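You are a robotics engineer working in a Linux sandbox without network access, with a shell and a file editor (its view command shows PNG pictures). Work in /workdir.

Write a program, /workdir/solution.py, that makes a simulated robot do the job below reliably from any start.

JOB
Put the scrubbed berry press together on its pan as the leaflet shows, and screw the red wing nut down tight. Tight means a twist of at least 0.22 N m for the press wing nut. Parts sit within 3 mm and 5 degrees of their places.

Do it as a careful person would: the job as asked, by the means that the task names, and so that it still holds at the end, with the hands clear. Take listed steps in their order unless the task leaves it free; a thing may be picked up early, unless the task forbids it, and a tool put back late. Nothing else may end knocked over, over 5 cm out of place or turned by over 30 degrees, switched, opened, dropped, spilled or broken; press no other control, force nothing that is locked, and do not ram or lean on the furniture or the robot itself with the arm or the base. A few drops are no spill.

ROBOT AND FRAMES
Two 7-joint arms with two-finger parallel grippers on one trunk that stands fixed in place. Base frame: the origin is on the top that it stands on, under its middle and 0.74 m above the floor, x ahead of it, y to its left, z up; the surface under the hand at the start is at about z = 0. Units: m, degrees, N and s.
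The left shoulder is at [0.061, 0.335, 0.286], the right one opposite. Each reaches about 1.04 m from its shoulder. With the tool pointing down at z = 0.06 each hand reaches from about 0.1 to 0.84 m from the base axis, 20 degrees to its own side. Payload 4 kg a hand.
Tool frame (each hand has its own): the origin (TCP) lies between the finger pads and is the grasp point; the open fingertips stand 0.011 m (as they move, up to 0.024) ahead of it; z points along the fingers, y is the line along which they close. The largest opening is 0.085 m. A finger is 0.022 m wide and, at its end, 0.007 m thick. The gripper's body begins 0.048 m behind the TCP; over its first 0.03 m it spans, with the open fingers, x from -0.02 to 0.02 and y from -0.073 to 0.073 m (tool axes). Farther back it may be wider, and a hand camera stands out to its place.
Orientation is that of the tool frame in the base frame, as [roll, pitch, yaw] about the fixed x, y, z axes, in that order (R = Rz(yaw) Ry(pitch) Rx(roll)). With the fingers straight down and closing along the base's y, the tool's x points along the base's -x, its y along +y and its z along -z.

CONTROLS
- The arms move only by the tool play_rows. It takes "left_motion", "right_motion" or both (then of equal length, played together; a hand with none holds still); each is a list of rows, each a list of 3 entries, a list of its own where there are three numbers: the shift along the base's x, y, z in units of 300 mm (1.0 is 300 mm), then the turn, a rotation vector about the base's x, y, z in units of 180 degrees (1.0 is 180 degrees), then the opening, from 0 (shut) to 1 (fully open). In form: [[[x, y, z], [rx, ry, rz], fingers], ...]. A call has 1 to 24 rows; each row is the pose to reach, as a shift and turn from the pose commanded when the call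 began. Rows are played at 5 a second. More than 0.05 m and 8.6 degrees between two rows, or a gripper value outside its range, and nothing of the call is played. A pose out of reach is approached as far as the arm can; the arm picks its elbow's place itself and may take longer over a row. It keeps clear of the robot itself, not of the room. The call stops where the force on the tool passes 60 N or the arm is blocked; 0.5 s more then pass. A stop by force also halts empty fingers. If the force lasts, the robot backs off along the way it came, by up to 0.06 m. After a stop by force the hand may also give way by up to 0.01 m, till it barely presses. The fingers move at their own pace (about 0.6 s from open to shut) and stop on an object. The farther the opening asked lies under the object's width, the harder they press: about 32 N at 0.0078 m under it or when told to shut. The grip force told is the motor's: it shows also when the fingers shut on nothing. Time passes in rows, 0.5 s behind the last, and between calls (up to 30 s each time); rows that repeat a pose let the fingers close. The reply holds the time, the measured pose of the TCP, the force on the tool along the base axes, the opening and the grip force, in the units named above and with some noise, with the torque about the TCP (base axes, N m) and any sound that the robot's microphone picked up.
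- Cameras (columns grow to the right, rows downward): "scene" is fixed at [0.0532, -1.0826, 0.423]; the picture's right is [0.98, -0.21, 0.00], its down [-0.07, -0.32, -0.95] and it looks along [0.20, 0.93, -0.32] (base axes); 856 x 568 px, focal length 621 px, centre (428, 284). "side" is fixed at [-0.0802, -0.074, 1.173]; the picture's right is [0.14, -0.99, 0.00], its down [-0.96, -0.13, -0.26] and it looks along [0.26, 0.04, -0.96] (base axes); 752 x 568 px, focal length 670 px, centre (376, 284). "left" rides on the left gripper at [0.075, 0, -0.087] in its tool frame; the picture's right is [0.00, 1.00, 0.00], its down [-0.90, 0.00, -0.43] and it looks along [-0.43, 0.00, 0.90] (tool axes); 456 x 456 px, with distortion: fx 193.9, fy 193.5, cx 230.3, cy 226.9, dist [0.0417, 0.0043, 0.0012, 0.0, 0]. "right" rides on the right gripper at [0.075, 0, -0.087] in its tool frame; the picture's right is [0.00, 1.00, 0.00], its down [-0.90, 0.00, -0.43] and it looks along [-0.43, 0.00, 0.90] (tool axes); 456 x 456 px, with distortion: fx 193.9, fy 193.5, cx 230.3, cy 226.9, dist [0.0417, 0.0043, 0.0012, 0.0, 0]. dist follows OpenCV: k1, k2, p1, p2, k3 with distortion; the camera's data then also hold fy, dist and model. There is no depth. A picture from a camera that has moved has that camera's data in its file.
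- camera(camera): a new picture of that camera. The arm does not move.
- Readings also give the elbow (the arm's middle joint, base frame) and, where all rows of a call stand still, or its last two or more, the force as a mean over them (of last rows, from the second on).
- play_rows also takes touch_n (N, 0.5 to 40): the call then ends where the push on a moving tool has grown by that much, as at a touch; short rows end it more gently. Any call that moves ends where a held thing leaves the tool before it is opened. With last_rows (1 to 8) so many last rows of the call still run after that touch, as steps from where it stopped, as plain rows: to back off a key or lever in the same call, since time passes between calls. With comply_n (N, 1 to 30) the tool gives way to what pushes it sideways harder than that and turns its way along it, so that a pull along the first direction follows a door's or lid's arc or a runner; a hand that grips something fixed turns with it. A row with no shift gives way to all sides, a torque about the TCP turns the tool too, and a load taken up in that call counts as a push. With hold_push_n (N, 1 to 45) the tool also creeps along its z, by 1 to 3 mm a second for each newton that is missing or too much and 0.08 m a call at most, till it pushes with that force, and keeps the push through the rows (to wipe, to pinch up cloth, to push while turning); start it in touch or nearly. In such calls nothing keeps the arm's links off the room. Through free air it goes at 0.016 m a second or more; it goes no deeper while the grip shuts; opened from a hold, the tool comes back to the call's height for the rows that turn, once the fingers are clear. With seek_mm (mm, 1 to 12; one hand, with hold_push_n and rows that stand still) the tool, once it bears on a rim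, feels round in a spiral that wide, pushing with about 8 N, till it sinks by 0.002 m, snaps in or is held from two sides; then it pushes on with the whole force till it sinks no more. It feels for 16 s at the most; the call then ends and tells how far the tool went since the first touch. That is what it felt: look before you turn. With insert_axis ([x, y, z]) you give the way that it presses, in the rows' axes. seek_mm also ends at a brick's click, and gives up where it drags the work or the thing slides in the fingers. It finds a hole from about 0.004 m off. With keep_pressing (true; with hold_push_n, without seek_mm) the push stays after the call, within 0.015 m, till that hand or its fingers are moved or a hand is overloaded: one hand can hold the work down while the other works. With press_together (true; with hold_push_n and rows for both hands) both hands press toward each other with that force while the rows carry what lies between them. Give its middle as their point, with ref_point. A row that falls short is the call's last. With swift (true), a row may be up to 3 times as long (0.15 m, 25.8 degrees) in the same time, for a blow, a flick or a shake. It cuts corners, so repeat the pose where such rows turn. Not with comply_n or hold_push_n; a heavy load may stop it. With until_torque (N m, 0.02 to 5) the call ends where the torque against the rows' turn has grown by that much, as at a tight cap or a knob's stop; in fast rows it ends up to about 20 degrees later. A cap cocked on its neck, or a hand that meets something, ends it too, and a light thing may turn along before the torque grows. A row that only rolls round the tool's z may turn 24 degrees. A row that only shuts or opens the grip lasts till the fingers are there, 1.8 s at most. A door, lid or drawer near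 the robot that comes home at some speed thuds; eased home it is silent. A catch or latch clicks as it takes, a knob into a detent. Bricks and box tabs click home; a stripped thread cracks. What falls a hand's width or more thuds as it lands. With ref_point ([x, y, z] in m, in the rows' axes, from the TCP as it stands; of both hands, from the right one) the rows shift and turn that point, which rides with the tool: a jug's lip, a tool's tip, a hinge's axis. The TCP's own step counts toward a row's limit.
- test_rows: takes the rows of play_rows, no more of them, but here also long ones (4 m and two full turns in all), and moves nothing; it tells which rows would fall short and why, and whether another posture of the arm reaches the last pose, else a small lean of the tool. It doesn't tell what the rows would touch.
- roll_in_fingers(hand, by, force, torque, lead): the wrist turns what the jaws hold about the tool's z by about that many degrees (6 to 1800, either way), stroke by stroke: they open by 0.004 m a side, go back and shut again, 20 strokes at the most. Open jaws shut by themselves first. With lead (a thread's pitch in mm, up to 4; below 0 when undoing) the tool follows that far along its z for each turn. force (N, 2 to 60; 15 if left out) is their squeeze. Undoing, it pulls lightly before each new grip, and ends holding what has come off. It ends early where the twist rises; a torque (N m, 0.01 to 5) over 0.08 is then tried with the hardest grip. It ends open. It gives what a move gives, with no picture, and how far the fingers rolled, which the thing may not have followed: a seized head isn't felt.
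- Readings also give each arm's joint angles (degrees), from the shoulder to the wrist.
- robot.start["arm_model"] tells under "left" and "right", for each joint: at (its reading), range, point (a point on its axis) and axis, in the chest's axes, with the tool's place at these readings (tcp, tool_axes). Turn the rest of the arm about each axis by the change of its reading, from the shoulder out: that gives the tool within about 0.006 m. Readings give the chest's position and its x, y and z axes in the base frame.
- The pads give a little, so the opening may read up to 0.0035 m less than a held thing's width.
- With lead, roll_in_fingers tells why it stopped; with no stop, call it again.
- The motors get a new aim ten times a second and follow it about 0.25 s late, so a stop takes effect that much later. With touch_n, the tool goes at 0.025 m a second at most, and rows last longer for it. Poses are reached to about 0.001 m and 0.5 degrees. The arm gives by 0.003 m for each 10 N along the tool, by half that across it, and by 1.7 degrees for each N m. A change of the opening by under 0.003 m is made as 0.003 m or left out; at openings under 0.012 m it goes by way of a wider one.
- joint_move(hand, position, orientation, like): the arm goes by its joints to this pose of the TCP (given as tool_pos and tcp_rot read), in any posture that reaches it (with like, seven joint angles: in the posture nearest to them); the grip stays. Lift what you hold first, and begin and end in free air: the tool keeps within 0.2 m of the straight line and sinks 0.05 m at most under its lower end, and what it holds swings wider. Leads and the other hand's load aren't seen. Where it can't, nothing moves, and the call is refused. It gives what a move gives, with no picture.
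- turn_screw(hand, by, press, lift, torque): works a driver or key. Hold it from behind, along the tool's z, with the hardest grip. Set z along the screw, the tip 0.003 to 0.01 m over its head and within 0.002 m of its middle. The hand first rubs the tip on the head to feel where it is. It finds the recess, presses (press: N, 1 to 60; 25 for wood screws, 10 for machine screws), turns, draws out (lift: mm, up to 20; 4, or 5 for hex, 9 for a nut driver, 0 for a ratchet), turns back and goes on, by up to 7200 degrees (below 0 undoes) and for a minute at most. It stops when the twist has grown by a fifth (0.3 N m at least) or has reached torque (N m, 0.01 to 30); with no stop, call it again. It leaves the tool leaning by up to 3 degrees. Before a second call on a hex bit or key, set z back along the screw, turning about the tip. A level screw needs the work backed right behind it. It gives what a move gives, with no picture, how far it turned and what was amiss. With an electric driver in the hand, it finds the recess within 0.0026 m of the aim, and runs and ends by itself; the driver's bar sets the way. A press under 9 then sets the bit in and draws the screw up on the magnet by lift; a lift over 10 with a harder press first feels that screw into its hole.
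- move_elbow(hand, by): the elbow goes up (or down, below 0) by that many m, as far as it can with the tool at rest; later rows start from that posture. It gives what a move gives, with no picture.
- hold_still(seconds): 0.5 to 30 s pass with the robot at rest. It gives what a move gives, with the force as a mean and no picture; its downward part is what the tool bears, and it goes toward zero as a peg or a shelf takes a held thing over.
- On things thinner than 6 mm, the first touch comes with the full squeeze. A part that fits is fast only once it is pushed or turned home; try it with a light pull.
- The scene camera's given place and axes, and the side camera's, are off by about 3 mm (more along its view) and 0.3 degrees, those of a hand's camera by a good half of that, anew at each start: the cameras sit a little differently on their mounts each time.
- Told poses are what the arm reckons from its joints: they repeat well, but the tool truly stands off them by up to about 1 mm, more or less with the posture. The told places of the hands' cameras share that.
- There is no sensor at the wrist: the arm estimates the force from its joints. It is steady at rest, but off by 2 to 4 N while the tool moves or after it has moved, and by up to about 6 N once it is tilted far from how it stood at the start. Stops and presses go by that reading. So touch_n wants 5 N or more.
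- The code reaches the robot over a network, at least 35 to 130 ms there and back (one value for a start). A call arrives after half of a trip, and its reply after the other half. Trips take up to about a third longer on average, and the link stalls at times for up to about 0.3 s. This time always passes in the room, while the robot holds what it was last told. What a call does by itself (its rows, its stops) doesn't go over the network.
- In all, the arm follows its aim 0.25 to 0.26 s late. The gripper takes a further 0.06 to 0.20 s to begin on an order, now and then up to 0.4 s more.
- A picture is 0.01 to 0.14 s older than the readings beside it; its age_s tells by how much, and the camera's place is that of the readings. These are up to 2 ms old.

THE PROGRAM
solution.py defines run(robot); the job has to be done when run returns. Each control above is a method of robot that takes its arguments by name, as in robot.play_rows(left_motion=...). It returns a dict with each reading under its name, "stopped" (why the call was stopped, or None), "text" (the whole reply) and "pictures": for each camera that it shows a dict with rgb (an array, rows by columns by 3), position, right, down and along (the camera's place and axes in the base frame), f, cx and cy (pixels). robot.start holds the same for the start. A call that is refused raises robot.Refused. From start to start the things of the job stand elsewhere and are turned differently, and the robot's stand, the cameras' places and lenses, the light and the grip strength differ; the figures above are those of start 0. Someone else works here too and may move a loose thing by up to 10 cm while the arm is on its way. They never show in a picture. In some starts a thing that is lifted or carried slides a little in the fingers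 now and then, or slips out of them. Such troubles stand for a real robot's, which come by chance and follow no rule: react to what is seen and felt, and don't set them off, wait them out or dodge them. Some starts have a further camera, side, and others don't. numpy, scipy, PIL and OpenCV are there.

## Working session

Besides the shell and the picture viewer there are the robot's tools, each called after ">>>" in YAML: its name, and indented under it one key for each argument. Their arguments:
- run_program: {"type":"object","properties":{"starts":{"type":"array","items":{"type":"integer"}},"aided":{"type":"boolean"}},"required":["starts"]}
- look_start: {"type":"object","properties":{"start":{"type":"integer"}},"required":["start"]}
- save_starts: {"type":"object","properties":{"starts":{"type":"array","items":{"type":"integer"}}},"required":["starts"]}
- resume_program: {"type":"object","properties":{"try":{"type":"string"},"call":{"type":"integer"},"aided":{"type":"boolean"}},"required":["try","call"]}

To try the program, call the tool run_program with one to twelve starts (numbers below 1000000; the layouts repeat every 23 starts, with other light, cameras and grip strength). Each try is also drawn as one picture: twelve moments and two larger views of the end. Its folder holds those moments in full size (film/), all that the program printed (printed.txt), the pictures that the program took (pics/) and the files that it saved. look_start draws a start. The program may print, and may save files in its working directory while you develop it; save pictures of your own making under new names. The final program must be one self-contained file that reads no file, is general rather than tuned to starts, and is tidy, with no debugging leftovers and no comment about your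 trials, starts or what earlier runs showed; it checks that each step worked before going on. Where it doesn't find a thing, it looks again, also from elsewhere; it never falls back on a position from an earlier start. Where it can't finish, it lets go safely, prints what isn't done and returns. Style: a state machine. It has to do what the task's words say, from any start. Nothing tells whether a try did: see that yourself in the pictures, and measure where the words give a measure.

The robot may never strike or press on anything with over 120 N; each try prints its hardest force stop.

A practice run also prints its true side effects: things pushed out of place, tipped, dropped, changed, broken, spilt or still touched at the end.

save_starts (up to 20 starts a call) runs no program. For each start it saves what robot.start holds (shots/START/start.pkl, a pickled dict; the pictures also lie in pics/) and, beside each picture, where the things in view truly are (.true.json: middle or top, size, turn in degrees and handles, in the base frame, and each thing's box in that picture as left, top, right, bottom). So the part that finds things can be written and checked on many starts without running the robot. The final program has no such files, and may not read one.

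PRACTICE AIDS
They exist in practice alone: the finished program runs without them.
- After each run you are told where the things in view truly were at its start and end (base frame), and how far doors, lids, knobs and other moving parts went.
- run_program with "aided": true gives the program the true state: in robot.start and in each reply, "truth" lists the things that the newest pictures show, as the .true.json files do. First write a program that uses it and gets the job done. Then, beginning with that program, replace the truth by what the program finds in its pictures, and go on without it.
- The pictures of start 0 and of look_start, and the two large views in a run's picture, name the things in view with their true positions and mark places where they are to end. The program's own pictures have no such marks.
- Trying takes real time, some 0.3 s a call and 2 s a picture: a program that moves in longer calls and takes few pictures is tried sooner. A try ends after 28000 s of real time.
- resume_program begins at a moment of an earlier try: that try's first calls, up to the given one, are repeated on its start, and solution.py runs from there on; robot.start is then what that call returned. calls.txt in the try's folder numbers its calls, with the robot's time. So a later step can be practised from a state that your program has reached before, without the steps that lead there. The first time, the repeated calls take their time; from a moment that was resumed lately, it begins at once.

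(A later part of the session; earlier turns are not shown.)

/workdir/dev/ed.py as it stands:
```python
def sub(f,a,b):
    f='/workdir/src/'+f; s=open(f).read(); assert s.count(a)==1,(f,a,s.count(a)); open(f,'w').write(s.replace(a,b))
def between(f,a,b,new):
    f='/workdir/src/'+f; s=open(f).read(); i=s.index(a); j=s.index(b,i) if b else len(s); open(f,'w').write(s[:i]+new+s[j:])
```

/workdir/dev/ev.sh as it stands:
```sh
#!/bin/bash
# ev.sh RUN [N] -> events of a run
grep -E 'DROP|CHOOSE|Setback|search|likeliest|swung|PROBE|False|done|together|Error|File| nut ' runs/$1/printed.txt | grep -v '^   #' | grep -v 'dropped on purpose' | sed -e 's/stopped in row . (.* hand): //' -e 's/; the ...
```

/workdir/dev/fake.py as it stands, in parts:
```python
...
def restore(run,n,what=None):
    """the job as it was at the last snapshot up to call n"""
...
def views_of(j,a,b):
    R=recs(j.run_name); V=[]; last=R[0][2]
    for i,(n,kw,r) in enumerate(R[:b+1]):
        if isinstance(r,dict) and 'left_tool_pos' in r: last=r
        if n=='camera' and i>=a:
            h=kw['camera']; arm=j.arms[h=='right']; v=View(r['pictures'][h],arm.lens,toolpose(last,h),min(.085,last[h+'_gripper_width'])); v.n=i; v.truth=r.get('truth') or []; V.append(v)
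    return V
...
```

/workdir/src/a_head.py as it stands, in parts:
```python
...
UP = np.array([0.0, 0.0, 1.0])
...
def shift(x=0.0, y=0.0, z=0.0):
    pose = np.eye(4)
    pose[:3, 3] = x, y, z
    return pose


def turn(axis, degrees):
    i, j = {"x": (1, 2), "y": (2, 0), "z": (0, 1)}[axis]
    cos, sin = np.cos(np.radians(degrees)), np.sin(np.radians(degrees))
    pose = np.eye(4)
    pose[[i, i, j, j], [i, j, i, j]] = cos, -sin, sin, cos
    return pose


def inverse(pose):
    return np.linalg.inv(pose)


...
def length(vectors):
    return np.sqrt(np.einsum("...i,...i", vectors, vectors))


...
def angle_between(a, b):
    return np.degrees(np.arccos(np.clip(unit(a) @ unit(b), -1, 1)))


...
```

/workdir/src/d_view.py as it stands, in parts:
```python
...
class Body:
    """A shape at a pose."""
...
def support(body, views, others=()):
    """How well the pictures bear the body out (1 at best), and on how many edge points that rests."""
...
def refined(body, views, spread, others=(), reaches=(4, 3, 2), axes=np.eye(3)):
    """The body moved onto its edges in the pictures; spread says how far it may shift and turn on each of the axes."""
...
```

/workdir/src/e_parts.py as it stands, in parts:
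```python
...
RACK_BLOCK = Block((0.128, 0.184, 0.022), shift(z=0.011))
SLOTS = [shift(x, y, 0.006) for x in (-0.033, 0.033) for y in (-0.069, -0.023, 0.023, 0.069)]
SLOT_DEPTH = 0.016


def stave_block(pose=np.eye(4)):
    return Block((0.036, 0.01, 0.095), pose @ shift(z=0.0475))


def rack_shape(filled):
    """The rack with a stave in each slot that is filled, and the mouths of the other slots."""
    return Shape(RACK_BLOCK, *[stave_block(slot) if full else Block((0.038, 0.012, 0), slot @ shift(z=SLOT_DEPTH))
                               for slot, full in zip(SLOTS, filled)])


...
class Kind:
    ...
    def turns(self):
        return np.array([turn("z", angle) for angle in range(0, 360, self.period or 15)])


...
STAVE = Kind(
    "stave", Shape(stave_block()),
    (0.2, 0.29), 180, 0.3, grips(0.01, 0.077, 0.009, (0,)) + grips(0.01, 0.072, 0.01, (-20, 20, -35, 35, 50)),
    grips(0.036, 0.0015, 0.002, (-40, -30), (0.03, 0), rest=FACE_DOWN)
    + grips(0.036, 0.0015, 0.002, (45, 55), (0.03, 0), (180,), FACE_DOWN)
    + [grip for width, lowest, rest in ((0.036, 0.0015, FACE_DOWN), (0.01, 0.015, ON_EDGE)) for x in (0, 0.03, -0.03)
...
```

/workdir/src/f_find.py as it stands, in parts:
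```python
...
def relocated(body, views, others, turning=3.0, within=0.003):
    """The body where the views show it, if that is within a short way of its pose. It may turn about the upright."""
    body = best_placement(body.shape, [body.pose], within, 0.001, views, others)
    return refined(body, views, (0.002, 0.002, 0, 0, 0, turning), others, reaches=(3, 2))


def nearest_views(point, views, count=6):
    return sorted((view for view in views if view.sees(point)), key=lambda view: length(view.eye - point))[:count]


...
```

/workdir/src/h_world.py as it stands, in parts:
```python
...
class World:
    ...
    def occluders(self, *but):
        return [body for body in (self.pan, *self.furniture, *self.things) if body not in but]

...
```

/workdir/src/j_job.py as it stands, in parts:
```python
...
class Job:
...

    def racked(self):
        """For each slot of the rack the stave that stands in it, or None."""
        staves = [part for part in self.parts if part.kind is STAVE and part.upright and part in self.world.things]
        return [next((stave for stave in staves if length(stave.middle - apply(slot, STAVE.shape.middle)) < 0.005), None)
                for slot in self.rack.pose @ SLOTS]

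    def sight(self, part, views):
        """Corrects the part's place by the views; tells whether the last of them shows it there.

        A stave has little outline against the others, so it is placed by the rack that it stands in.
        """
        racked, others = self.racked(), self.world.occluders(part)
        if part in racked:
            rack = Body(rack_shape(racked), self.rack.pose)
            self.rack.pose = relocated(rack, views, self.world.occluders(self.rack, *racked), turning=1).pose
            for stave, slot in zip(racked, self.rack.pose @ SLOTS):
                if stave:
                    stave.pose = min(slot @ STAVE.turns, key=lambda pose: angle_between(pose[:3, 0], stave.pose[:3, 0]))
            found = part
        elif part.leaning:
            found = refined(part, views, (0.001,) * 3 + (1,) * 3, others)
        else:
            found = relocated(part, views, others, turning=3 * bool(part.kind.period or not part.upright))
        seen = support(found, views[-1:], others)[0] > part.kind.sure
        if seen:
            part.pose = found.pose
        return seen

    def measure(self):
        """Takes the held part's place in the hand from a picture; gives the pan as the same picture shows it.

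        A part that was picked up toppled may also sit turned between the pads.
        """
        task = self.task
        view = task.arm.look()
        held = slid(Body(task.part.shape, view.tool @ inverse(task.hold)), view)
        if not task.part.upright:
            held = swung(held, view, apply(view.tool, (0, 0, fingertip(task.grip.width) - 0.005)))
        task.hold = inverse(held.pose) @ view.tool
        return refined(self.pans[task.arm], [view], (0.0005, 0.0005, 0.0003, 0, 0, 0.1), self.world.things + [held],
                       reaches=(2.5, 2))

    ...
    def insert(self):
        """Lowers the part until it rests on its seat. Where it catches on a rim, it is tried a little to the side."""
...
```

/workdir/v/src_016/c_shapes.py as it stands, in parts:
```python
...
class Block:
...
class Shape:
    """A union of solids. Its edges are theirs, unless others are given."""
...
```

View /workdir/v/o.png

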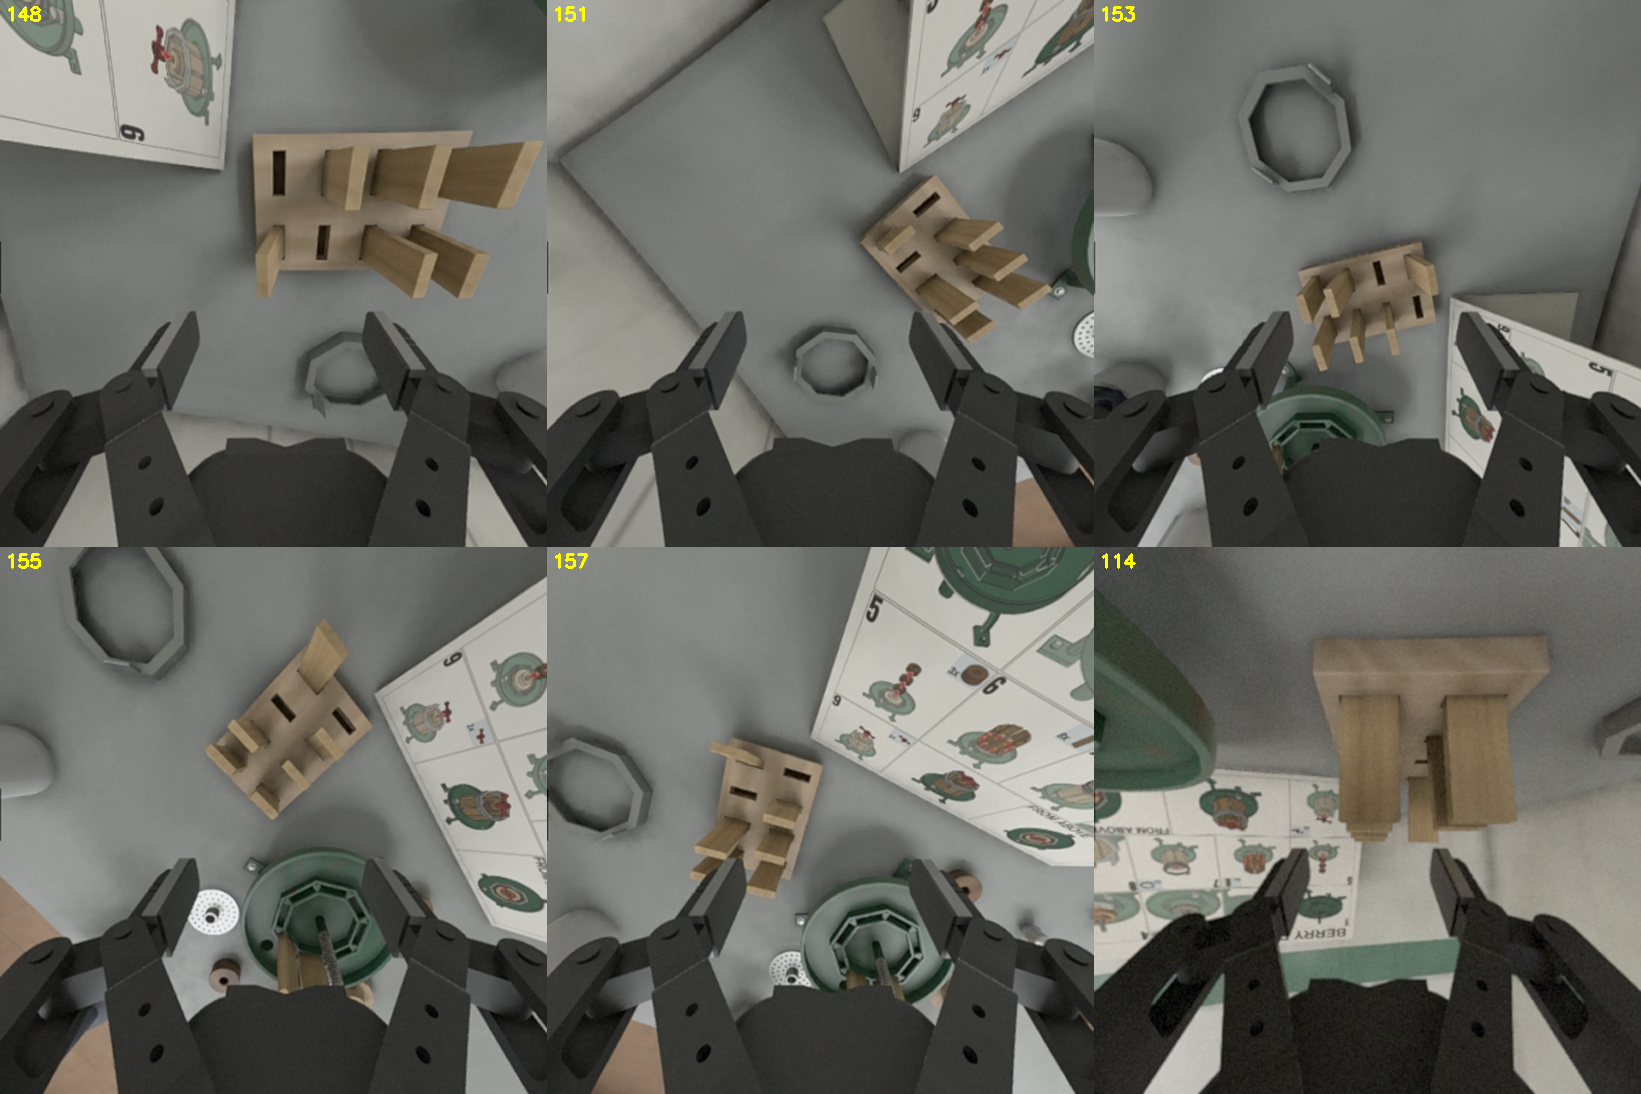

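```bash
cd /workdir; cat dev/fake.py dev/t20.py dev/pic.py dev/ed.py; cat dev/plan_all.py; sed -n 1,200p dev/common.py
```

```text
"""A kinematic stand-in for dry runs of the planning code."""
from common import *
class Fake:
    class Refused(Exception): pass
    def __init__(s,start):
        s.start=start; s.v=dict(start); s.k={h:Kinematics(start,h) for h in('left','right')}; s.n=0
    def setq(s,h,q):
        T=s.k[h].pose(q); s.v[h+'_joint angles']=np.degrees(q).tolist(); s.v[h+'_tool_pos']=T[:3,3].tolist(); s.v[h+'_tcp_rot']=Rotation.from_matrix(T[:3,:3]).as_euler('xyz',degrees=True).tolist()
    def joint_move(s,hand,position,orientation,like):
        s.n+=1; s.setq(hand,np.radians(like)); print('  jm',hand,np.round(like),np.round(position,3)); return dict(s.v)
    def camera(s,camera): return {'pictures':{camera:s.start['pictures'][camera]}}
def snaps(run):
    out=[]
    with open(f'/workdir/runs/{run}/snap.pkl','rb') as f:
        while True:
            try: s=pickle.load(f)
            except (EOFError,pickle.UnpicklingError): return out
            if s: out.append(s)
_R={}
def recs(run):
    if run not in _R: _R.clear(); _R[run]=records('/workdir/runs/'+run)
    return _R[run]
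def restore(run,n,what=None):
    """the job as it was at the last snapshot up to call n"""
    s=[s for s in snaps(run) if s['n']<=n and what in(None,s['what'])][-1]; f=Fake(recs(run)[0][2]); j=Job(f)
    for a,q,(m,c),o in zip(j.arms,s['q'],s['lens'],s['opening']): f.setq(a.hand,q); a.lens.mount,a.lens.cast=m,c; f.v[a.hand+'_gripper_width']=o
    j.readings.values.update(f.v)
    j.world=w=World(j.arms,Body(PAN,s['pan'])); j.pans={a:Body(PAN,p) for a,p in zip(j.arms,s['pans'])}
    if s['leaf'] is not None: w.furniture[-1]=Body(LEAFLET,s['leaf'])
    j.rack=Body(RACK,s['rack']); j.parts=[Part(KINDS[k].shape,p,KINDS[k],None if i is None else SEATS[i]) for k,p,i,_ in s['parts']]
    w.things=[j.rack]+[p for p,x in zip(j.parts,s['parts']) if x[3]]; j.active=None if s['active'] is None else j.arms[s['active']]; j.setbacks=s['setbacks']; t=s['task']
    if t:
        p=j.parts[t['part']]; seat=next((x for x in SEATS if np.allclose(x.pose,t['seat']) and x.kind is p.kind),None) or Seat(p.kind,t['seat'],0)
        j.task=Task(p,seat,j.arms[t['arm']],Grip(*t['grip']),Way(t['end'],t['course'],0,t['top']),t['foot'],t['hold'])
    j.snap=s; j.run_name=run
    return j
def views_of(j,a,b):
    R=recs(j.run_name); V=[]; last=R[0][2]
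    for i,(n,kw,r) in enumerate(R[:b+1]):
        if isinstance(r,dict) and 'left_tool_pos' in r: last=r
        if n=='camera' and i>=a:
            h=kw['camera']; arm=j.arms[h=='right']; v=View(r['pictures'][h],arm.lens,toolpose(last,h),min(.085,last[h+'_gripper_width'])); v.n=i; v.truth=r.get('truth') or []; V.append(v)
    return V
def staves_only():
    Job.open_seats=property(lambda s:[seat for seat in SEATS[6:14] if not any(p.seat is seat for p in s.parts)])
"""snap.pkl by replay"""
from replay import *
def dump(run,until):
    f=open(run+'/snap.pkl','wb')
    def patch(ns,rb):
        exec(open('/workdir/dev/snap.py').read(),ns); ns['_L']={'n':0}
        for w in ('choose','search','approach','carry'):
            def g(s,w=w,h=getattr(ns['Job'],w)):
                pickle.dump(ns['_snapshot'](s,w,rb.i),f); f.flush(); return h(s)
            g.__name__=w; setattr(ns['Job'],w,g)
    replay(run,patch,until)
for a in sys.argv[1:]:
    r,u=a.split(':'); dump('runs/'+r,int(u)); print(a,flush=True)
"""pic.py RUN COLS SCALE CALL... -> v/o.png: the pictures of those calls"""
import sys,pickle
sys.path.insert(0,'/workdir/dev')
from sheet import sheet
run=sys.argv[1]; want=list(map(int,sys.argv[4:])); ims={}
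with open(f'/workdir/runs/{run}/log.pkl','rb') as f:
    for i in range(max(want)+1):
        n,k,r=pickle.load(f)
        if i in want: ims[i]=r['pictures'][k['camera']]['rgb']
sheet([ims[i] for i in want],'/workdir/v/o.png',int(sys.argv[2]),float(sys.argv[3]),labels=want)
def sub(f,a,b):
    f='/workdir/src/'+f; s=open(f).read(); assert s.count(a)==1,(f,a,s.count(a)); open(f,'w').write(s.replace(a,b))
def between(f,a,b,new):
    f='/workdir/src/'+f; s=open(f).read(); i=s.index(a); j=s.index(b,i) if b else len(s); open(f,'w').write(s[:i]+new+s[j:])
"""dry planning over the layouts"""
from fake import *
import io,contextlib
def setup(s):
    st=pickle.load(open(f'/workdir/shots/{s}/start.pkl','rb')); f=Fake(st)
    j=Job(f); views=[a.first_view for a in j.arms]
    for v in views: learn_cast(v)
    j.world=w=World(j.arms,find_pan(views)); lf=find_leaflet(views,w.pan)
    w.furniture[-1:]=[lf] if lf else []
    tr=json.load(open(f'/workdir/shots/{s}/pics/000_left.true.json'))['things']
    j.parts=[Part(KIND[t['name']].shape,true_body(t).pose,KIND[t['name']]) for t in tr]
    S=[p for p in j.parts if p.kind is STAVE]; p=S[0].pose.copy(); p[:3,3]=np.mean([b.pose[:3,3] for b in S],0)*[1,1,0]; j.rack=Body(RACK,p)
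    w.things+=j.parts+[j.rack]
    with contextlib.redirect_stdout(io.StringIO()): j.park(j.arms[1]); j.park(j.arms[0])
    return j
def step(j):
    w=j.world; seat=j.open_seats[0]; t0=time.time()
    with contextlib.redirect_stdout(io.StringIO()):
        try:
            j.choose(); t=j.task; part,arm=t.part,t.arm; j.travel(arm,t.way.top); hold=inverse(part.pose)@t.way.end
            w.things.remove(part); back=j.way_to_seat(arm,t.seat,t.grip,hold,arm.posture); j.travel(arm,back.top,np.vstack([hand_spheres(t.grip.width),part.spheres(hold)])); w.things.append(part)
            k=part.kind; tilt=round(angle_between(part.pose[:3,2],UP))
            part.pose=back.end@inverse(hold)
            if t.seat is seat: part.seat=seat
            return f'{k.name[:3]}{"/%d"%tilt if tilt else ""}:{t.way.cost:.1f}{arm.hand[0]}{(k.grips+k.spare_grips).index(t.grip)}{"" if not t.way.course.any() else "f" if t.way.course is FLAT else "s"}{"" if t.seat is seat else "[ASIDE]" if part.upright else "[LAY]"}{"(%ds)"%(time.time()-t0) if time.time()-t0>8 else ""} '
        except Setback as e:
            part=next(p for p in j.parts if p.kind is seat.kind and not p.seat); part.seat=seat; part.pose=w.pan.pose@seat.pose
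            return f'[{e}] '
def fill(j,n):
    for seat in SEATS[:n]:
        p=next((p for p in j.parts if p.kind is seat.kind and not p.seat),None) or Part(seat.kind.shape,None,seat.kind)
        if p not in j.parts: j.parts.append(p); j.world.things.append(p)
        p.seat=seat; p.pose=j.world.pan.pose@seat.pose
if __name__=='__main__':
  for s in map(int,sys.argv[1:]):
    j=setup(s); line=f'{s} '; t0=time.time()
    for n in range(24):
        if j.open_seats[0].kind is NUT: break
        line+=step(j)
    print(line,round(time.time()-t0),flush=True)
import sys,pickle,glob,json,time,os
sys.path.insert(0,'/workdir/dev')
exec(''.join(open(f).read() for f in sorted(glob.glob('/workdir/src/*.py'))),globals())
from sheet import sheet
from geo import ld,plane,ortho,onz
np.set_printoptions(precision=4,suppress=True,linewidth=200)
def overlay(view,bodies,scale=3,crop=None,others=(),col=(0,255,255)):
    im=cv2.resize(np.clip(view.image,0,255).astype(np.uint8),None,fx=scale,fy=scale,interpolation=cv2.INTER_CUBIC)
    m=cv2.resize(view.clear,None,fx=scale,fy=scale)<0.5; im[m,2]=np.minimum(255,im[m,2].astype(int)+40)
    for b in bodies:
        e=b.visible_edges(view,[o for o in others if o is not b])
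        for u in view.project(apply(b.pose,e[:,:3])): cv2.circle(im,tuple(((u+.5)*scale-.5).round().astype(int).tolist()),1 if scale>2 else 0,col,-1)
    if crop:
        c=(view.project(bodies[0].middle)*scale).astype(int); h=crop*scale//2
        im=np.pad(im,((2*h,2*h),(2*h,2*h),(0,0))); c=np.clip(c,-h,456*scale+h)+2*h; im=im[c[1]-h:c[1]+h,c[0]-h:c[0]+h]
    return im
def records(run):
    out=[]
    with open(f'{run}/log.pkl','rb') as f:
        while True:
            try: out.append(pickle.load(f))
            except (EOFError,pickle.UnpicklingError): return out
def survey_data(run):
    """calibrated views of a survey run (x2)"""
    R=records(run); st=R[0][2]
    class Rb: start=st
    rd=Readings(Rb); arms={h:Arm(rd,h) for h in('left','right')}
    fv=[a.first_view for a in arms.values()]
    for v in fv: learn_cast(v)
    pan=find_pan(fv); V={h:[] for h in arms}
    last=st
    for n,kw,r in R[1:]:
        if 'left_tool_pos' in r: last=r
        if n=='camera': V[kw['camera']].append(View(r['pictures'][kw['camera']],arms[kw['camera']].lens,toolpose(last,kw['camera']),0.085))
    P=[calibrate(arms[h].lens,pan,V[h][:4]) for h in arms]
    s=int(run.split('start')[-1])
    tr=json.load(open(f'/workdir/shots/{s%23}/pics/000_left.true.json'))['things']
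    return arms,P,V,tr
SURVEYS=sorted(glob.glob('/workdir/runs/009_*')+glob.glob('/workdir/runs/010_*'),key=lambda r:int(r.split('start')[-1]))
KIND={'outlet strainer':STRAINER,'drain plate':DRAIN_PLATE,'wooden press plate':PRESS_PLATE,'spacer block':SPACER,'thrust collar':COLLAR,'oak stave':STAVE,'basket hoop':HOOP} if 'STRAINER' in globals() else {}
def true_body(t):
    return Body(KIND[t['name']].shape,shift(t['centre'][0],t['centre'][1],t['foot_top_z'][0])@turn('z',t['yaw']))
def toolpose(r,h):
    T=shift(*r[h+'_tool_pos']); T[:3,:3]=Rotation.from_euler('xyz',r[h+'_tcp_rot'],degrees=True).as_matrix(); return T
def job_views(run,cal={'left':None,'right':None}):
    """all views of a job run, with calibrated lenses: arms, pans, [(call index, hand, view, last readings)]"""
    R=[r for r in records(run) if r[0]!='note']; st=R[0][2]
    class Rb: start=st
    rd=Readings(Rb); arms={h:Arm(rd,h) for h in('left','right')}
    fv=[a.first_view for a in arms.values()]
    for v in fv: learn_cast(v)
    pan=find_pan(fv); V=[]; last=st
    for i,(n,kw,r) in enumerate(R):
        if isinstance(r,dict) and 'left_tool_pos' in r: last=r
        if n=='camera':
            h=kw['camera']; V.append((i,h,View(r['pictures'][h],arms[h].lens,toolpose(last,h),min(.085,last[h+'_gripper_width'])),{**last,'truth':r.get('truth')}))
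    P={h:calibrate(arms[h].lens,pan,[v for _,g,v,_ in V if g==h][:4]) for h in arms}
    return arms,P,V
KINDS={s.kind.name:s.kind for s in SEATS}
def cases(what,kind=None,runs='*'):
    for f in sorted(glob.glob(f'/workdir/v/cases_{runs}.pkl')):
        for c in pickle.load(open(f,'rb')):
            if c['what']==what and kind in(None,c['kind']):
                p,m,cast,tool,op=c['raw']; c['view']=View(p,Lens(m,cast),tool,op); c['id']=f"{f.split('cases_')[1][:-4].replace('_start','/')}@{c['i']}"
                c['others']=[Body(PAN,c['pan']),Body(RACK,c['rack'])]+[Body(KINDS[k].shape,p) for k,p,_ in c['things']]
                yield c
def err(c,body,within=0.03):
    T=[t for t in c['truth'] or () if KIND[t['name']].name==c['kind']]
    if not T: return None
    t=min(T,key=lambda t:length(np.array(t['centre'])-body.middle)); e=body.middle-t['centre']
    return (e,t['tilt']) if length(e)<within else None
def survey(run):
    D=pickle.load(open(f'/workdir/v/survey_{run}.pkl','rb'))
    return [View(p,Lens(m,c),t,o) for p,m,c,t,o in D['views']],Body(PAN,D['pan']),D['truth']
def search_cases(pat='*'):
    for f in sorted(glob.glob(f'/workdir/v/search_{pat}.pkl')):
        for c in pickle.load(open(f,'rb')):
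            c['truth']=[t for v in c['views'] for t in v[1] or ()]
            c['views']=[View(p,Lens(m,ca),t,o) for (p,m,ca,t,o),_,_ in c['views']]
            c['others']=[Body(PAN,c['pan']),Body(TRUNK,np.eye(4)),Body(RACK,c['rack']),Body(LEAFLET,c['leaf'])]+[Body(KINDS[k].shape,p) for k,p in c['things']]
            c['id']=f"{c['run'].split('/')[-1]}@{c['i']}"; K=KINDS[c['kind']]
            T=[t for t in c['truth'] if t['name'] in KIND and KIND[t['name']] is K and all(length(o.middle-t['centre'])>0.008 for o in c['others'][4:])]
            c['true']=T[-1] if T else None
            yield c
```

```bash
cd /workdir; cat /tmp/a.txt /tmp/b.txt; ls -la runs/017_*/snap.pkl; for r in 3 9 15 17; do echo == $r; dev/ev.sh 017_start$r 40; done
```

```text
017_start3:158
-rw-r--r-- 1 agent agent 82236 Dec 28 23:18 runs/017_start15/snap.pkl
-rw-r--r-- 1 agent agent 77075 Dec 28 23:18 runs/017_start3/snap.pkl
-rw-r--r-- 1 agent agent     0 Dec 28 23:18 runs/017_start9/snap.pkl
== 3
@38 found wing nut [[0.549, -0.391]]
@38 CHOOSE stave 6 right grip 0 course 0.0 tilt 0 to tilt 0 cost 0.7 [342.9, 119.1]
@66 CHOOSE stave 7 right grip 1 course 0.0 tilt 0 to tilt 0 cost 0.6 [417.0, 205.8]
@76 DROP 0.04 [0.1, 1.3, 0.0, 0.4, 0.3, -0.6] racked 7
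@87 likeliest [(0.7, 324, 68), (0.62, 404, 71), (0.03, 410, 0)]
@87 search stave [410.6, 220.0, 43.9] tilt 68 err [-0.4, -0.0, -0.1] tilt 68
@87 CHOOSE stave ASIDE right grip 13 course 0.0 tilt 68 to tilt 0 cost 0.9 [453.6, 229.6]
@101 swung [-0.4, 0.0, 0.6, -0.0, 0.1, -0.0] sup 0.7 tilt 0.1 err [3.2, 0.2, 1.3] tilt 0
@105 swung [-0.1, -0.0, 0.2, -0.0, -0.1, -0.0] sup 0.78 tilt 0.1 err [3.1, 0.6, 1.1] tilt 0
@115 CHOOSE stave 7 left grip 0 course 0.0 tilt 0 to tilt 0 cost 0.6 [477.2, 149.7]
@145 CHOOSE stave 8 left grip 0 course 0.0 tilt 0 to tilt 0 cost 0.6 [460.8, 215.6]
@148 sight stave False [0.23, 94.0] [-0.0, -0.1] err [-0.5, 4.5, -0.5] tilt 8
Setback in approach: the stave is not where it was
@157 likeliest [(0.33, 589, 90), (0.29, 422, 0)]
Setback in search: the stave was not found
@188 likeliest [(0.36, 463, 78), (0.33, 529, 92), (0.32, 485, 102), (0.31, 500, 114), (0.27, 425, 19)]
Setback in search: the stave was not found
@220 likeliest [(0.46, 442, 8), (0.38, 440, 9), (0.36, 466, 96), (0.36, 444, 1), (0.33, 579, 95)]
@220 search stave [424.1, 205.5, 79.6] tilt 8
@220 CHOOSE stave 8 left grip 1 course 0.0 tilt 8 to tilt 0 cost 0.6 [417.6, 205.3]
@223 sight stave False [0.11, 137.0] [0.0, 0.0]
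Setback in approach: the stave is not where it was
@233 likeliest [(0.36, 489, 90), (0.35, 564, 92), (0.35, 481, 84), (0.29, 515, 21), (0.16, 552, 8)]
Setback in search: the stave was not found
@264 likeliest [(0.34, 445, 95), (0.19, 500, 8)]
Setback in search: the stave was not found
@295 likeliest [(0.5, 291, 86), (0.45, 270, 85), (0.39, 488, 91), (0.36, 466, 96), (0.15, 512, 8)]
@295 search stave [396.9, 142.8, 33.4] tilt 86 err [10.9, 12.8, -20.6] tilt 0
@295 CHOOSE stave 8 left grip 0 course 0.0 tilt 0 to tilt 0 cost 0.6 [431.3, 140.6]
@305 DROP 0.06 [2.2, -0.3, -0.0, 1.0, 0.3, -1.2] racked 5
@316 likeliest [(0.87, 453, 90), (0.42, 266, 0), (0.02, 472, 0)]
@316 search stave [415.6, 27.2, 5.0] tilt 90 err [1.6, 0.2, 0.0] tilt 90
@316 CHOOSE stave ASIDE left grip 19 course 0.0 tilt 86 to tilt 90 cost 0.8 [442.6, 155.4]
@319 sight stave False [0.26, 90.0] [0.0, 0.0] err [-8.9, -19.6, -16.4] tilt 0
Setback in approach: the stave is not where it was
@328 likeliest [(0.35, 488, 18), (0.33, 486, 82), (0.28, 327, 86)]
Setback in search: the stave was not found
@359 likeliest [(0.41, 367, 86), (0.35, 499, 97), (0.29, 522, 86)]
Setback in search: the stave was not found
@389 likeliest [(0.31, 502, 77), (0.31, 352, 86), (0.3, 584, 96), (0.3, 412, 82)]
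== 9
@36 found wing nut [[0.389, -0.329]]
@36 CHOOSE stave 6 right grip 0 course 0.0 tilt 0 to tilt 0 cost 0.7 [229.7, 78.4]
@47 DROP 0.1 [-0.9, -0.9, -0.0, -1.2, -3.5, -2.8] racked 8
@58 likeliest [(0.23, 396, 0)]
Setback in search: the stave was not found
@89 likeliest [(0.46, 427, 81), (0.32, 303, 0)]
@89 search stave [217.4, 20.5, 19.0] tilt 81 err [-2.6, 3.5, 3.0] tilt 94
@89 CHOOSE stave 6 right grip 0 course 0.0 tilt 0 to tilt 0 cost 0.6 [317.6, 105.2]
@116 CHOOSE stave 7 right grip 0 course 0.0 tilt 0 to tilt 0 cost 0.6 [185.0, 65.1]
@119 sight stave False [0.23, 94.0] [0.2, -0.1] err [-0.9, -6.2, -0.5] tilt 8
Setback in approach: the stave is not where it was
@128 likeliest [(0.52, 521, 83), (0.42, 409, 0), (0.39, 518, 46), (0.13, 544, 28)]
@128 search stave [223.2, 18.8, 23.5] tilt 83 err [3.2, 1.8, 7.5] tilt 94
@128 CHOOSE stave 7 right grip 0 course 0.0 tilt 0 to tilt 0 cost 0.6 [273.3, 91.4]
@138 DROP 0.04 [-0.4, -0.3, -0.0, -2.3, 2.0, 1.0] racked 5
@149 likeliest [(0.35, 547, 93), (0.29, 570, 122), (0.26, 548, 42), (0.25, 492, 0), (-0.0, 477, 0)]
@169 search stave [396.5, 133.4, 47.5] tilt 0
@169 CHOOSE stave 7 left grip 0 course 0.0 tilt 0 to tilt 0 cost 0.6 [396.5, 133.4]
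Setback in grasp: the stave is not between the fingers
@188 likeliest [(0.9, 415, 90), (0.08, 636, 0)]
@188 search stave [423.5, 149.5, 5.0] tilt 90 err [0.5, -0.5, 0.0] tilt 90
@188 CHOOSE stave 7 left grip 1 course 0.0 tilt 0 to tilt 0 cost 0.7 [298.2, 167.7]
@198 DROP 0.06 [-0.3, -3.0, 0.0, -2.4, 2.6, 1.0] racked 4
@209 likeliest [(0.88, 442, 91), (0.88, 437, 91), (0.87, 442, 91), (0.71, 458, 91), (0.39, 285, 0)]
@209 search stave [313.8, 84.0, 25.6] tilt 91 err [0.8, -0.0, -1.4] tilt 90
@209 CHOOSE stave ASIDE left grip 10 course 0.006 tilt 91 to tilt 90 cost 1.8 [292.6, 126.5]
@222 swung [0.0, 0.0, -0.5, 0.0, 0.9, 0.0] sup 0.77 tilt 89.1 err [0.5, 0.4, -0.3] tilt 90
@226 swung [0.3, -0.0, -0.2, -0.0, 0.7, -0.0] sup 0.79 tilt 89.4 err [0.7, 0.5, 0.6] tilt 91
@236 CHOOSE stave 7 left grip 1 course 0.0 tilt 0 to tilt 0 cost 0.7 [211.1, 141.2]
@260 CHOOSE stave 8 left grip 1 course 0.0 tilt 0 to tilt 0 cost 0.7 [254.9, 154.1]
@267 sight stave False [0.25, 96.0] [0.2, -0.2] err [-0.6, -6.1, -0.5] tilt 7
Setback in approach: the stave is not where it was
@277 likeliest [(0.39, 452, 87), (0.38, 448, 88), (0.36, 580, 99), (0.36, 529, 9), (0.33, 458, 7)]
Setback in search: the stave was not found
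@309 likeliest [(0.31, 424, 84), (0.27, 378, 0)]
Setback in search: the stave was not found
@340 likeliest [(0.51, 445, 2), (0.46, 442, 1), (0.45, 368, 0), (0.44, 473, 4), (0.42, 448, 10)]
@340 search stave [251.6, 154.5, 79.1] tilt 2 err [3.6, 1.5, 25.1] tilt 8
@340 CHOOSE stave 8 left grip 1 course 0.0 tilt 0 to tilt 0 cost 0.7 [166.8, 128.0]
@365 CHOOSE stave 9 left grip 3 course 0.0 tilt 2 to tilt 0 cost 0.8 [251.1, 152.9]
== 15
@40 found wing nut [[0.518, -0.184]]
@40 CHOOSE stave 6 right grip 0 course 0.0 tilt 0 to tilt 0 cost 0.8 [245.7, 179.8]
@51 DROP 0.06 [-1.5, -1.4, 0.0, 0.6, -1.7, -0.6] racked 8
@63 likeliest [(0.81, 406, 112), (0.81, 405, 112), (0.02, 512, 0)]
@63 search stave [263.5, 138.0, 21.0] tilt 112 err [-0.5, -0.0, -2.0] tilt 112
@63 CHOOSE stave 6 right grip 0 course 0.0 tilt 0 to tilt 0 cost 0.7 [291.3, 178.8]
@91 CHOOSE stave 7 right grip 0 course 0.0 tilt 0 to tilt 0 cost 0.7 [337.4, 177.9]
@117 CHOOSE stave 8 right grip 0 course 0.0 tilt 0 to tilt 0 cost 0.7 [246.9, 245.6]
@146 CHOOSE stave 9 right grip 0 course 0.0 tilt 0 to tilt 0 cost 0.8 [383.7, 176.8]
@157 DROP 0.1 [-0.1, 3.7, 0.0, 2.3, 1.8, 0.3] racked 4
@168 likeliest [(0.86, 461, 103), (0.86, 460, 103), (0.86, 459, 103), (0.86, 457, 103), (0.86, 456, 103)]
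@168 search stave [382.6, 105.6, 16.0] tilt 103 err [-0.4, -0.4, -1.0] tilt 103
@168 CHOOSE stave ASIDE left grip 12 course 0.006 tilt 103 to tilt 90 cost 1.3 [401.1, 147.9]
@184 swung [-0.9, 0.0, 0.5, -0.0, 0.9, 0.0] sup 0.82 tilt 89.0 err [0.2, -0.1, -1.0] tilt 90
@186 swung [0.9, -0.0, -0.7, 0.0, -0.2, -0.0] sup 0.85 tilt 90.3 err [0.2, -0.8, 0.0] tilt 92
@194 CHOOSE stave 9 left grip 0 course 0.0 tilt 0 to tilt 0 cost 0.8 [384.7, 242.9]
@204 DROP 0.06 [1.6, 2.1, 0.0, -0.0, -2.1, 0.7] racked 3
@216 likeliest [(0.77, 506, 20), (0.55, 477, 14), (0.48, 477, 13), (0.4, 571, 89), (0.39, 503, 32)]
@216 search stave [351.6, 245.3, 67.6] tilt 20 err [-0.4, -0.7, -0.4] tilt 20
@216 CHOOSE stave 9 left grip 3 course 0.0 tilt 20 to tilt 0 cost 1.4 [367.8, 242.8]
Setback in approach: the hand met something on its way to the stave
@234 likeliest [(0.76, 550, 20), (0.75, 546, 21), (0.43, 481, 22), (0.42, 494, 16), (0.42, 456, 90)]
@234 search stave [351.6, 245.9, 67.6] tilt 20 err [-0.4, -0.1, -0.4] tilt 20
@234 CHOOSE stave 9 left grip 3 course 0.0 tilt 20 to tilt 0 cost 1.3 [367.8, 243.3]
Setback in approach: the hand met something on its way to the stave
@252 likeliest [(0.74, 507, 20), (0.74, 506, 20), (0.74, 503, 21), (0.55, 471, 31), (0.48, 488, 21)]
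@252 search stave [351.8, 245.6, 67.6] tilt 20 err [-0.2, -0.4, -0.4] tilt 21
@252 CHOOSE stave 9 right grip 0 course 0.0 tilt 20 to tilt 0 cost 1.5 [368.2, 243.3]
Setback in approach: the hand met something on its way to the stave
@273 likeliest [(0.74, 542, 21), (0.73, 537, 21), (0.51, 553, 21), (0.48, 522, 27), (0.35, 489, 11)]
@273 search stave [351.2, 244.8, 66.0] tilt 21 err [-0.8, -0.2, -2.0] tilt 21
@273 CHOOSE stave 9 right grip 1 course 0.0 tilt 21 to tilt 0 cost 1.3 [367.9, 242.5]
Setback in approach: the hand met something on its way to the stave
@291 likeliest [(0.72, 521, 21), (0.7, 517, 22), (0.56, 478, 31), (0.46, 536, 23), (0.37, 453, 38)]
@291 search stave [350.8, 244.8, 67.3] tilt 21 err [-1.2, -0.2, -0.7] tilt 22
@291 CHOOSE stave 9 right grip 1 course 0.0 tilt 21 to tilt 0 cost 1.0 [367.9, 243.0]
Setback in approach: the hand met something on its way to the stave
@308 likeliest [(0.77, 506, 22), (0.77, 497, 22), (0.6, 481, 32), (0.47, 513, 31), (0.37, 588, 99)]
@308 search stave [350.8, 244.8, 67.9] tilt 22 err [-1.2, -0.2, -0.1] tilt 22
@308 CHOOSE stave 9 right grip 0 course 0.0 tilt 22 to tilt 0 cost 1.1 [368.4, 243.6]
== 17
@40 found wing nut [[0.553, -0.078]]
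@40 CHOOSE stave 6 right grip 1 course 0.0 tilt 0 to tilt 0 cost 0.7 [306.7, 343.4]
@51 DROP 0.06 [0.5, -1.0, 0.0, 4.3, 2.7, -0.2] racked 8
@69 likeliest [(0.7, 491, 90), (0.56, 502, 106), (0.4, 542, 89), (0.4, 461, 75), (0.39, 456, 109)]
@69 search stave [320.8, 415.6, 38.7] tilt 90 err [-0.2, -0.4, -1.3] tilt 90
@69 CHOOSE stave 6 left grip 5 course 0.0 tilt 90 to tilt 0 cost 1.0 [318.4, 368.2]
@88 swung [-0.3, 0.0, -0.3, -0.0, -0.0, 0.0] sup 0.75 tilt 0.2 err [-0.2, 0.6, -1.4] tilt 0
@90 swung [0.3, -0.0, 0.5, -0.0, 0.3, -0.0] sup 0.83 tilt 0.3 err [0.1, 0.6, -1.1] tilt 0
@100 CHOOSE stave 7 left grip 1 course 0.0 tilt 0 to tilt 0 cost 0.7 [443.5, 362.1]
@128 CHOOSE stave 8 left grip 0 course 0.0 tilt 0 to tilt 0 cost 0.7 [434.9, 427.1]
@139 DROP 0.06 [-0.7, -5.9, -0.0, -2.2, -0.9, -1.3] racked 6
@150 likeliest [(0.93, 411, 90), (0.8, 502, 90), (0.09, 471, 0)]
@150 search stave [494.2, 474.5, 5.0] tilt 90 err [0.2, -0.5, 0.0] tilt 90
@150 CHOOSE stave 8 left grip 0 course 0.0 tilt 0 to tilt 0 cost 0.7 [398.5, 355.7]
@179 CHOOSE stave 9 left grip 1 course 0.0 tilt 0 to tilt 0 cost 0.7 [389.0, 421.2]
@207 CHOOSE stave 10 left grip 0 course 0.0 tilt 0 to tilt 0 cost 0.9 [352.8, 349.3]
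@233 CHOOSE stave 11 left grip 0 course 0.0 tilt 0 to tilt 0 cost 0.9 [343.2, 414.9]
@240 sight stave False [0.24, 96.0] [0.0, -0.1] err [-0.6, 4.6, -0.5] tilt 7
Setback in approach: the stave is not where it was
@250 likeliest [(0.31, 423, 0)]
Setback in search: the stave was not found
@279 likeliest [(0.16, 467, 0)]
Setback in search: the stave was not found
@309 likeliest [(0.45, 383, 13), (0.41, 470, 1), (0.35, 490, 94), (0.35, 366, 0)]
@309 search stave [423.2, 427.2, 68.5] tilt 13
@309 CHOOSE stave 11 left grip 1 course 0.0 tilt 13 to tilt 0 cost 0.9 [434.1, 426.7]
@316 sight stave False [0.29, 108.0] [0.0, 0.0]
Setback in approach: the stave is not where it was
@326 likeliest [(0.41, 505, 93), (0.34, 562, 82), (0.28, 446, 82), (0.27, 479, 12), (0.26, 564, 80)]
Setback in search: the stave was not found
@357 likeliest [(0.19, 532, 12)]
Setback in search: the stave was not found
@385 likeliest [(0.35, 470, 88), (0.35, 394, 79), (0.32, 520, 9), (0.26, 454, 12)]
Setback in search: the stave was not found
@414 likeliest [(0.29, 486, 87), (0.22, 499, 12)]
Setback in search: the stave was not found
@443 likeliest [(0.39, 498, 89), (0.38, 436, 12)]
Setback in search: the stave was not found
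@472 likeliest [(0.39, 521, 98), (0.38, 500, 78), (0.26, 398, 146), (0.24, 480, 12)]
Setback in search: the stave was not found
```

```bash
cd /workdir; cp -r src v/src_017; cat > /tmp/e1.py <<'EOF'
import sys; sys.path.insert(0,'/workdir/dev')
from ed import *
between('e_parts.py','def rack_shape(filled):','LUGS = ','''def rack_shape(staves):
    """The rack with its staves (for each slot a pose in the rack's frame, or None) and the empty slots' mouths."""
    return Shape(RACK_BLOCK, *[Block((0.038, 0.012, 0), slot @ shift(z=SLOT_DEPTH)) if pose is None else stave_block(pose)
                               for slot, pose in zip(SLOTS, staves)])


RACK = rack_shape([None] * len(SLOTS))
''')
sub('e_parts.py','SLOT_DEPTH = 0.016\n','''SLOT_DEPTH = 0.016
# A stave stands straight in its slot, or leans as far as the slot's play lets it.
LEANS = np.array([shift(z=0.008) @ turn("x", angle) @ shift(z=-0.008) for angle in (0, -7.5, 7.5)])
''')
sub('f_find.py','def nearest_views(','''def leaned(stave, slot, views, others):
    """The pose of the stave in its slot. It is taken to lean as before, unless the views clearly show otherwise."""
    poses = sorted((slot @ STAVE.turns[:, None] @ LEANS).reshape(-1, 4, 4), key=lambda pose: np.abs(pose - stave.pose).sum())
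    before = support(Body(stave.shape, poses[0]), views, others)[0]
    if before > 0.5:
        return poses[0]
    score, pose = max(((support(Body(stave.shape, pose), views, others)[0], pose) for pose in poses[1:3]), key=first)
    return pose if score > max(before + 0.15, 0.4) else poses[0]


def nearest_views(''')
between('j_job.py','    def racked(self):','    def measure(self):','''    def racked(self):
        """For each slot of the rack the stave that stands in it, or None."""
        staves = [part for part in self.parts if part.kind is STAVE and part.pose[2, 2] > 0.98 and part in self.world.things]
        return [next((stave for stave in staves if length(stave.pose[:3, 3] - slot[:3, 3]) < 0.005), None)
                for slot in self.rack.pose @ SLOTS]

    def sight_rack(self, views):
        """Corrects the rack's place by the views, and with it the staves in it."""
        racked = self.racked()
        rack = Body(rack_shape([stave and inverse(self.rack.pose) @ stave.pose for stave in racked]), self.rack.pose)
        self.rack.pose = relocated(rack, views, self.world.occluders(self.rack, *racked), turning=1).pose
        for stave, slot in zip(racked, self.rack.pose @ SLOTS):
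            if stave:
                stave.pose = leaned(stave, slot, views, self.world.occluders(stave))

    def sight(self, part, views):
        """Corrects the part's place by the views; tells whether the last of them shows it there.

        A stave has little outline against the others, so it is placed by the rack that it stands in.
        """
        others = self.world.occluders(part)
        if part in self.racked():
            self.sight_rack(views)
            found = part
        elif part.leaning:
            found = refined(part, views, (0.001,) * 3 + (1,) * 3, others)
        else:
            found = relocated(part, views, others, turning=3 * bool(part.kind.period or not part.upright))
        seen = support(found, views[-1:], others)[0] > part.kind.sure
        if seen:
            part.pose = found.pose
        return seen

''')
EOF
python3 /tmp/e1.py; cat /tmp/a.txt /tmp/b.txt
cat > dev/t21.py <<'EOF'
from fake import *
for a in sys.argv[1:]:
    run,n,a0,b0=a.split(':'); run='017_start'+run
    j=restore(run,int(n)); V=views_of(j,int(a0),int(b0)); t0=time.time()
    print(a,j.snap['what'],j.snap['n'],len(V),'views')
    j.sight_rack(V); print(' t',round(time.time()-t0,1))
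    T=[t for v in V for t in v.truth if t['name']=='oak stave']
    for s,slot in zip(j.racked(),j.rack.pose@SLOTS):
        if s:
            t=min(T,key=lambda t:length(s.middle-t['centre']))
            print('  ',round(angle_between(s.pose[:3,2],UP)),t['tilt'],np.round((s.middle-t['centre'])*1e3,1),[round(support(Body(s.shape,p),V,j.world.occluders(s))[0],2) for p in slot@LEANS])
EOF
python3 dev/t21.py 3:146:148:148 3:146:151:157
```

```text
017_start3:158
017_start15:235
3:146:148:148 approach 145 1 views
 t 1.0
   0 0 [ 1.3 -0.4 -0.5] [np.float64(0.58), np.float64(0.2), np.float64(0.39)]
   0 0 [ 0.6 -0.1 -0.5] [np.float64(0.76), np.float64(0.36), np.float64(0.47)]
   0 0 [ 1.9  0.2 -0.5] [np.float64(0.87), np.float64(0.66), np.float64(0.45)]
   8 8 [ 0.8 -0.3 -0.8] [np.float64(0.23), np.float64(0.07), np.float64(0.42)]
   8 8 [ 1.3 -0.1 -0.8] [np.float64(0.19), np.float64(0.69), np.float64(-0.1)]
   0 0 [ 0.5 -0.6 -0.5] [np.float64(0.84), np.float64(0.38), np.float64(0.41)]
3:146:151:157 approach 145 4 views
 t 2.6
   0 0 [ 1.3 -0.4 -0.5] [np.float64(0.54), np.float64(0.22), np.float64(0.27)]
   0 0 [ 0.5 -0.1 -0.5] [np.float64(0.62), np.float64(0.32), np.float64(0.28)]
   0 0 [ 1.8  0.2 -0.5] [np.float64(0.77), np.float64(0.48), np.float64(0.46)]
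   8 8 [ 0.7 -0.3 -0.8] [np.float64(0.24), np.float64(0.1), np.float64(0.63)]
   8 8 [ 1.2 -0.1 -0.8] [np.float64(0.36), np.float64(0.54), np.float64(0.04)]
   0 0 [ 0.5 -0.6 -0.5] [np.float64(0.76), np.float64(0.35), np.float64(0.35)]
```

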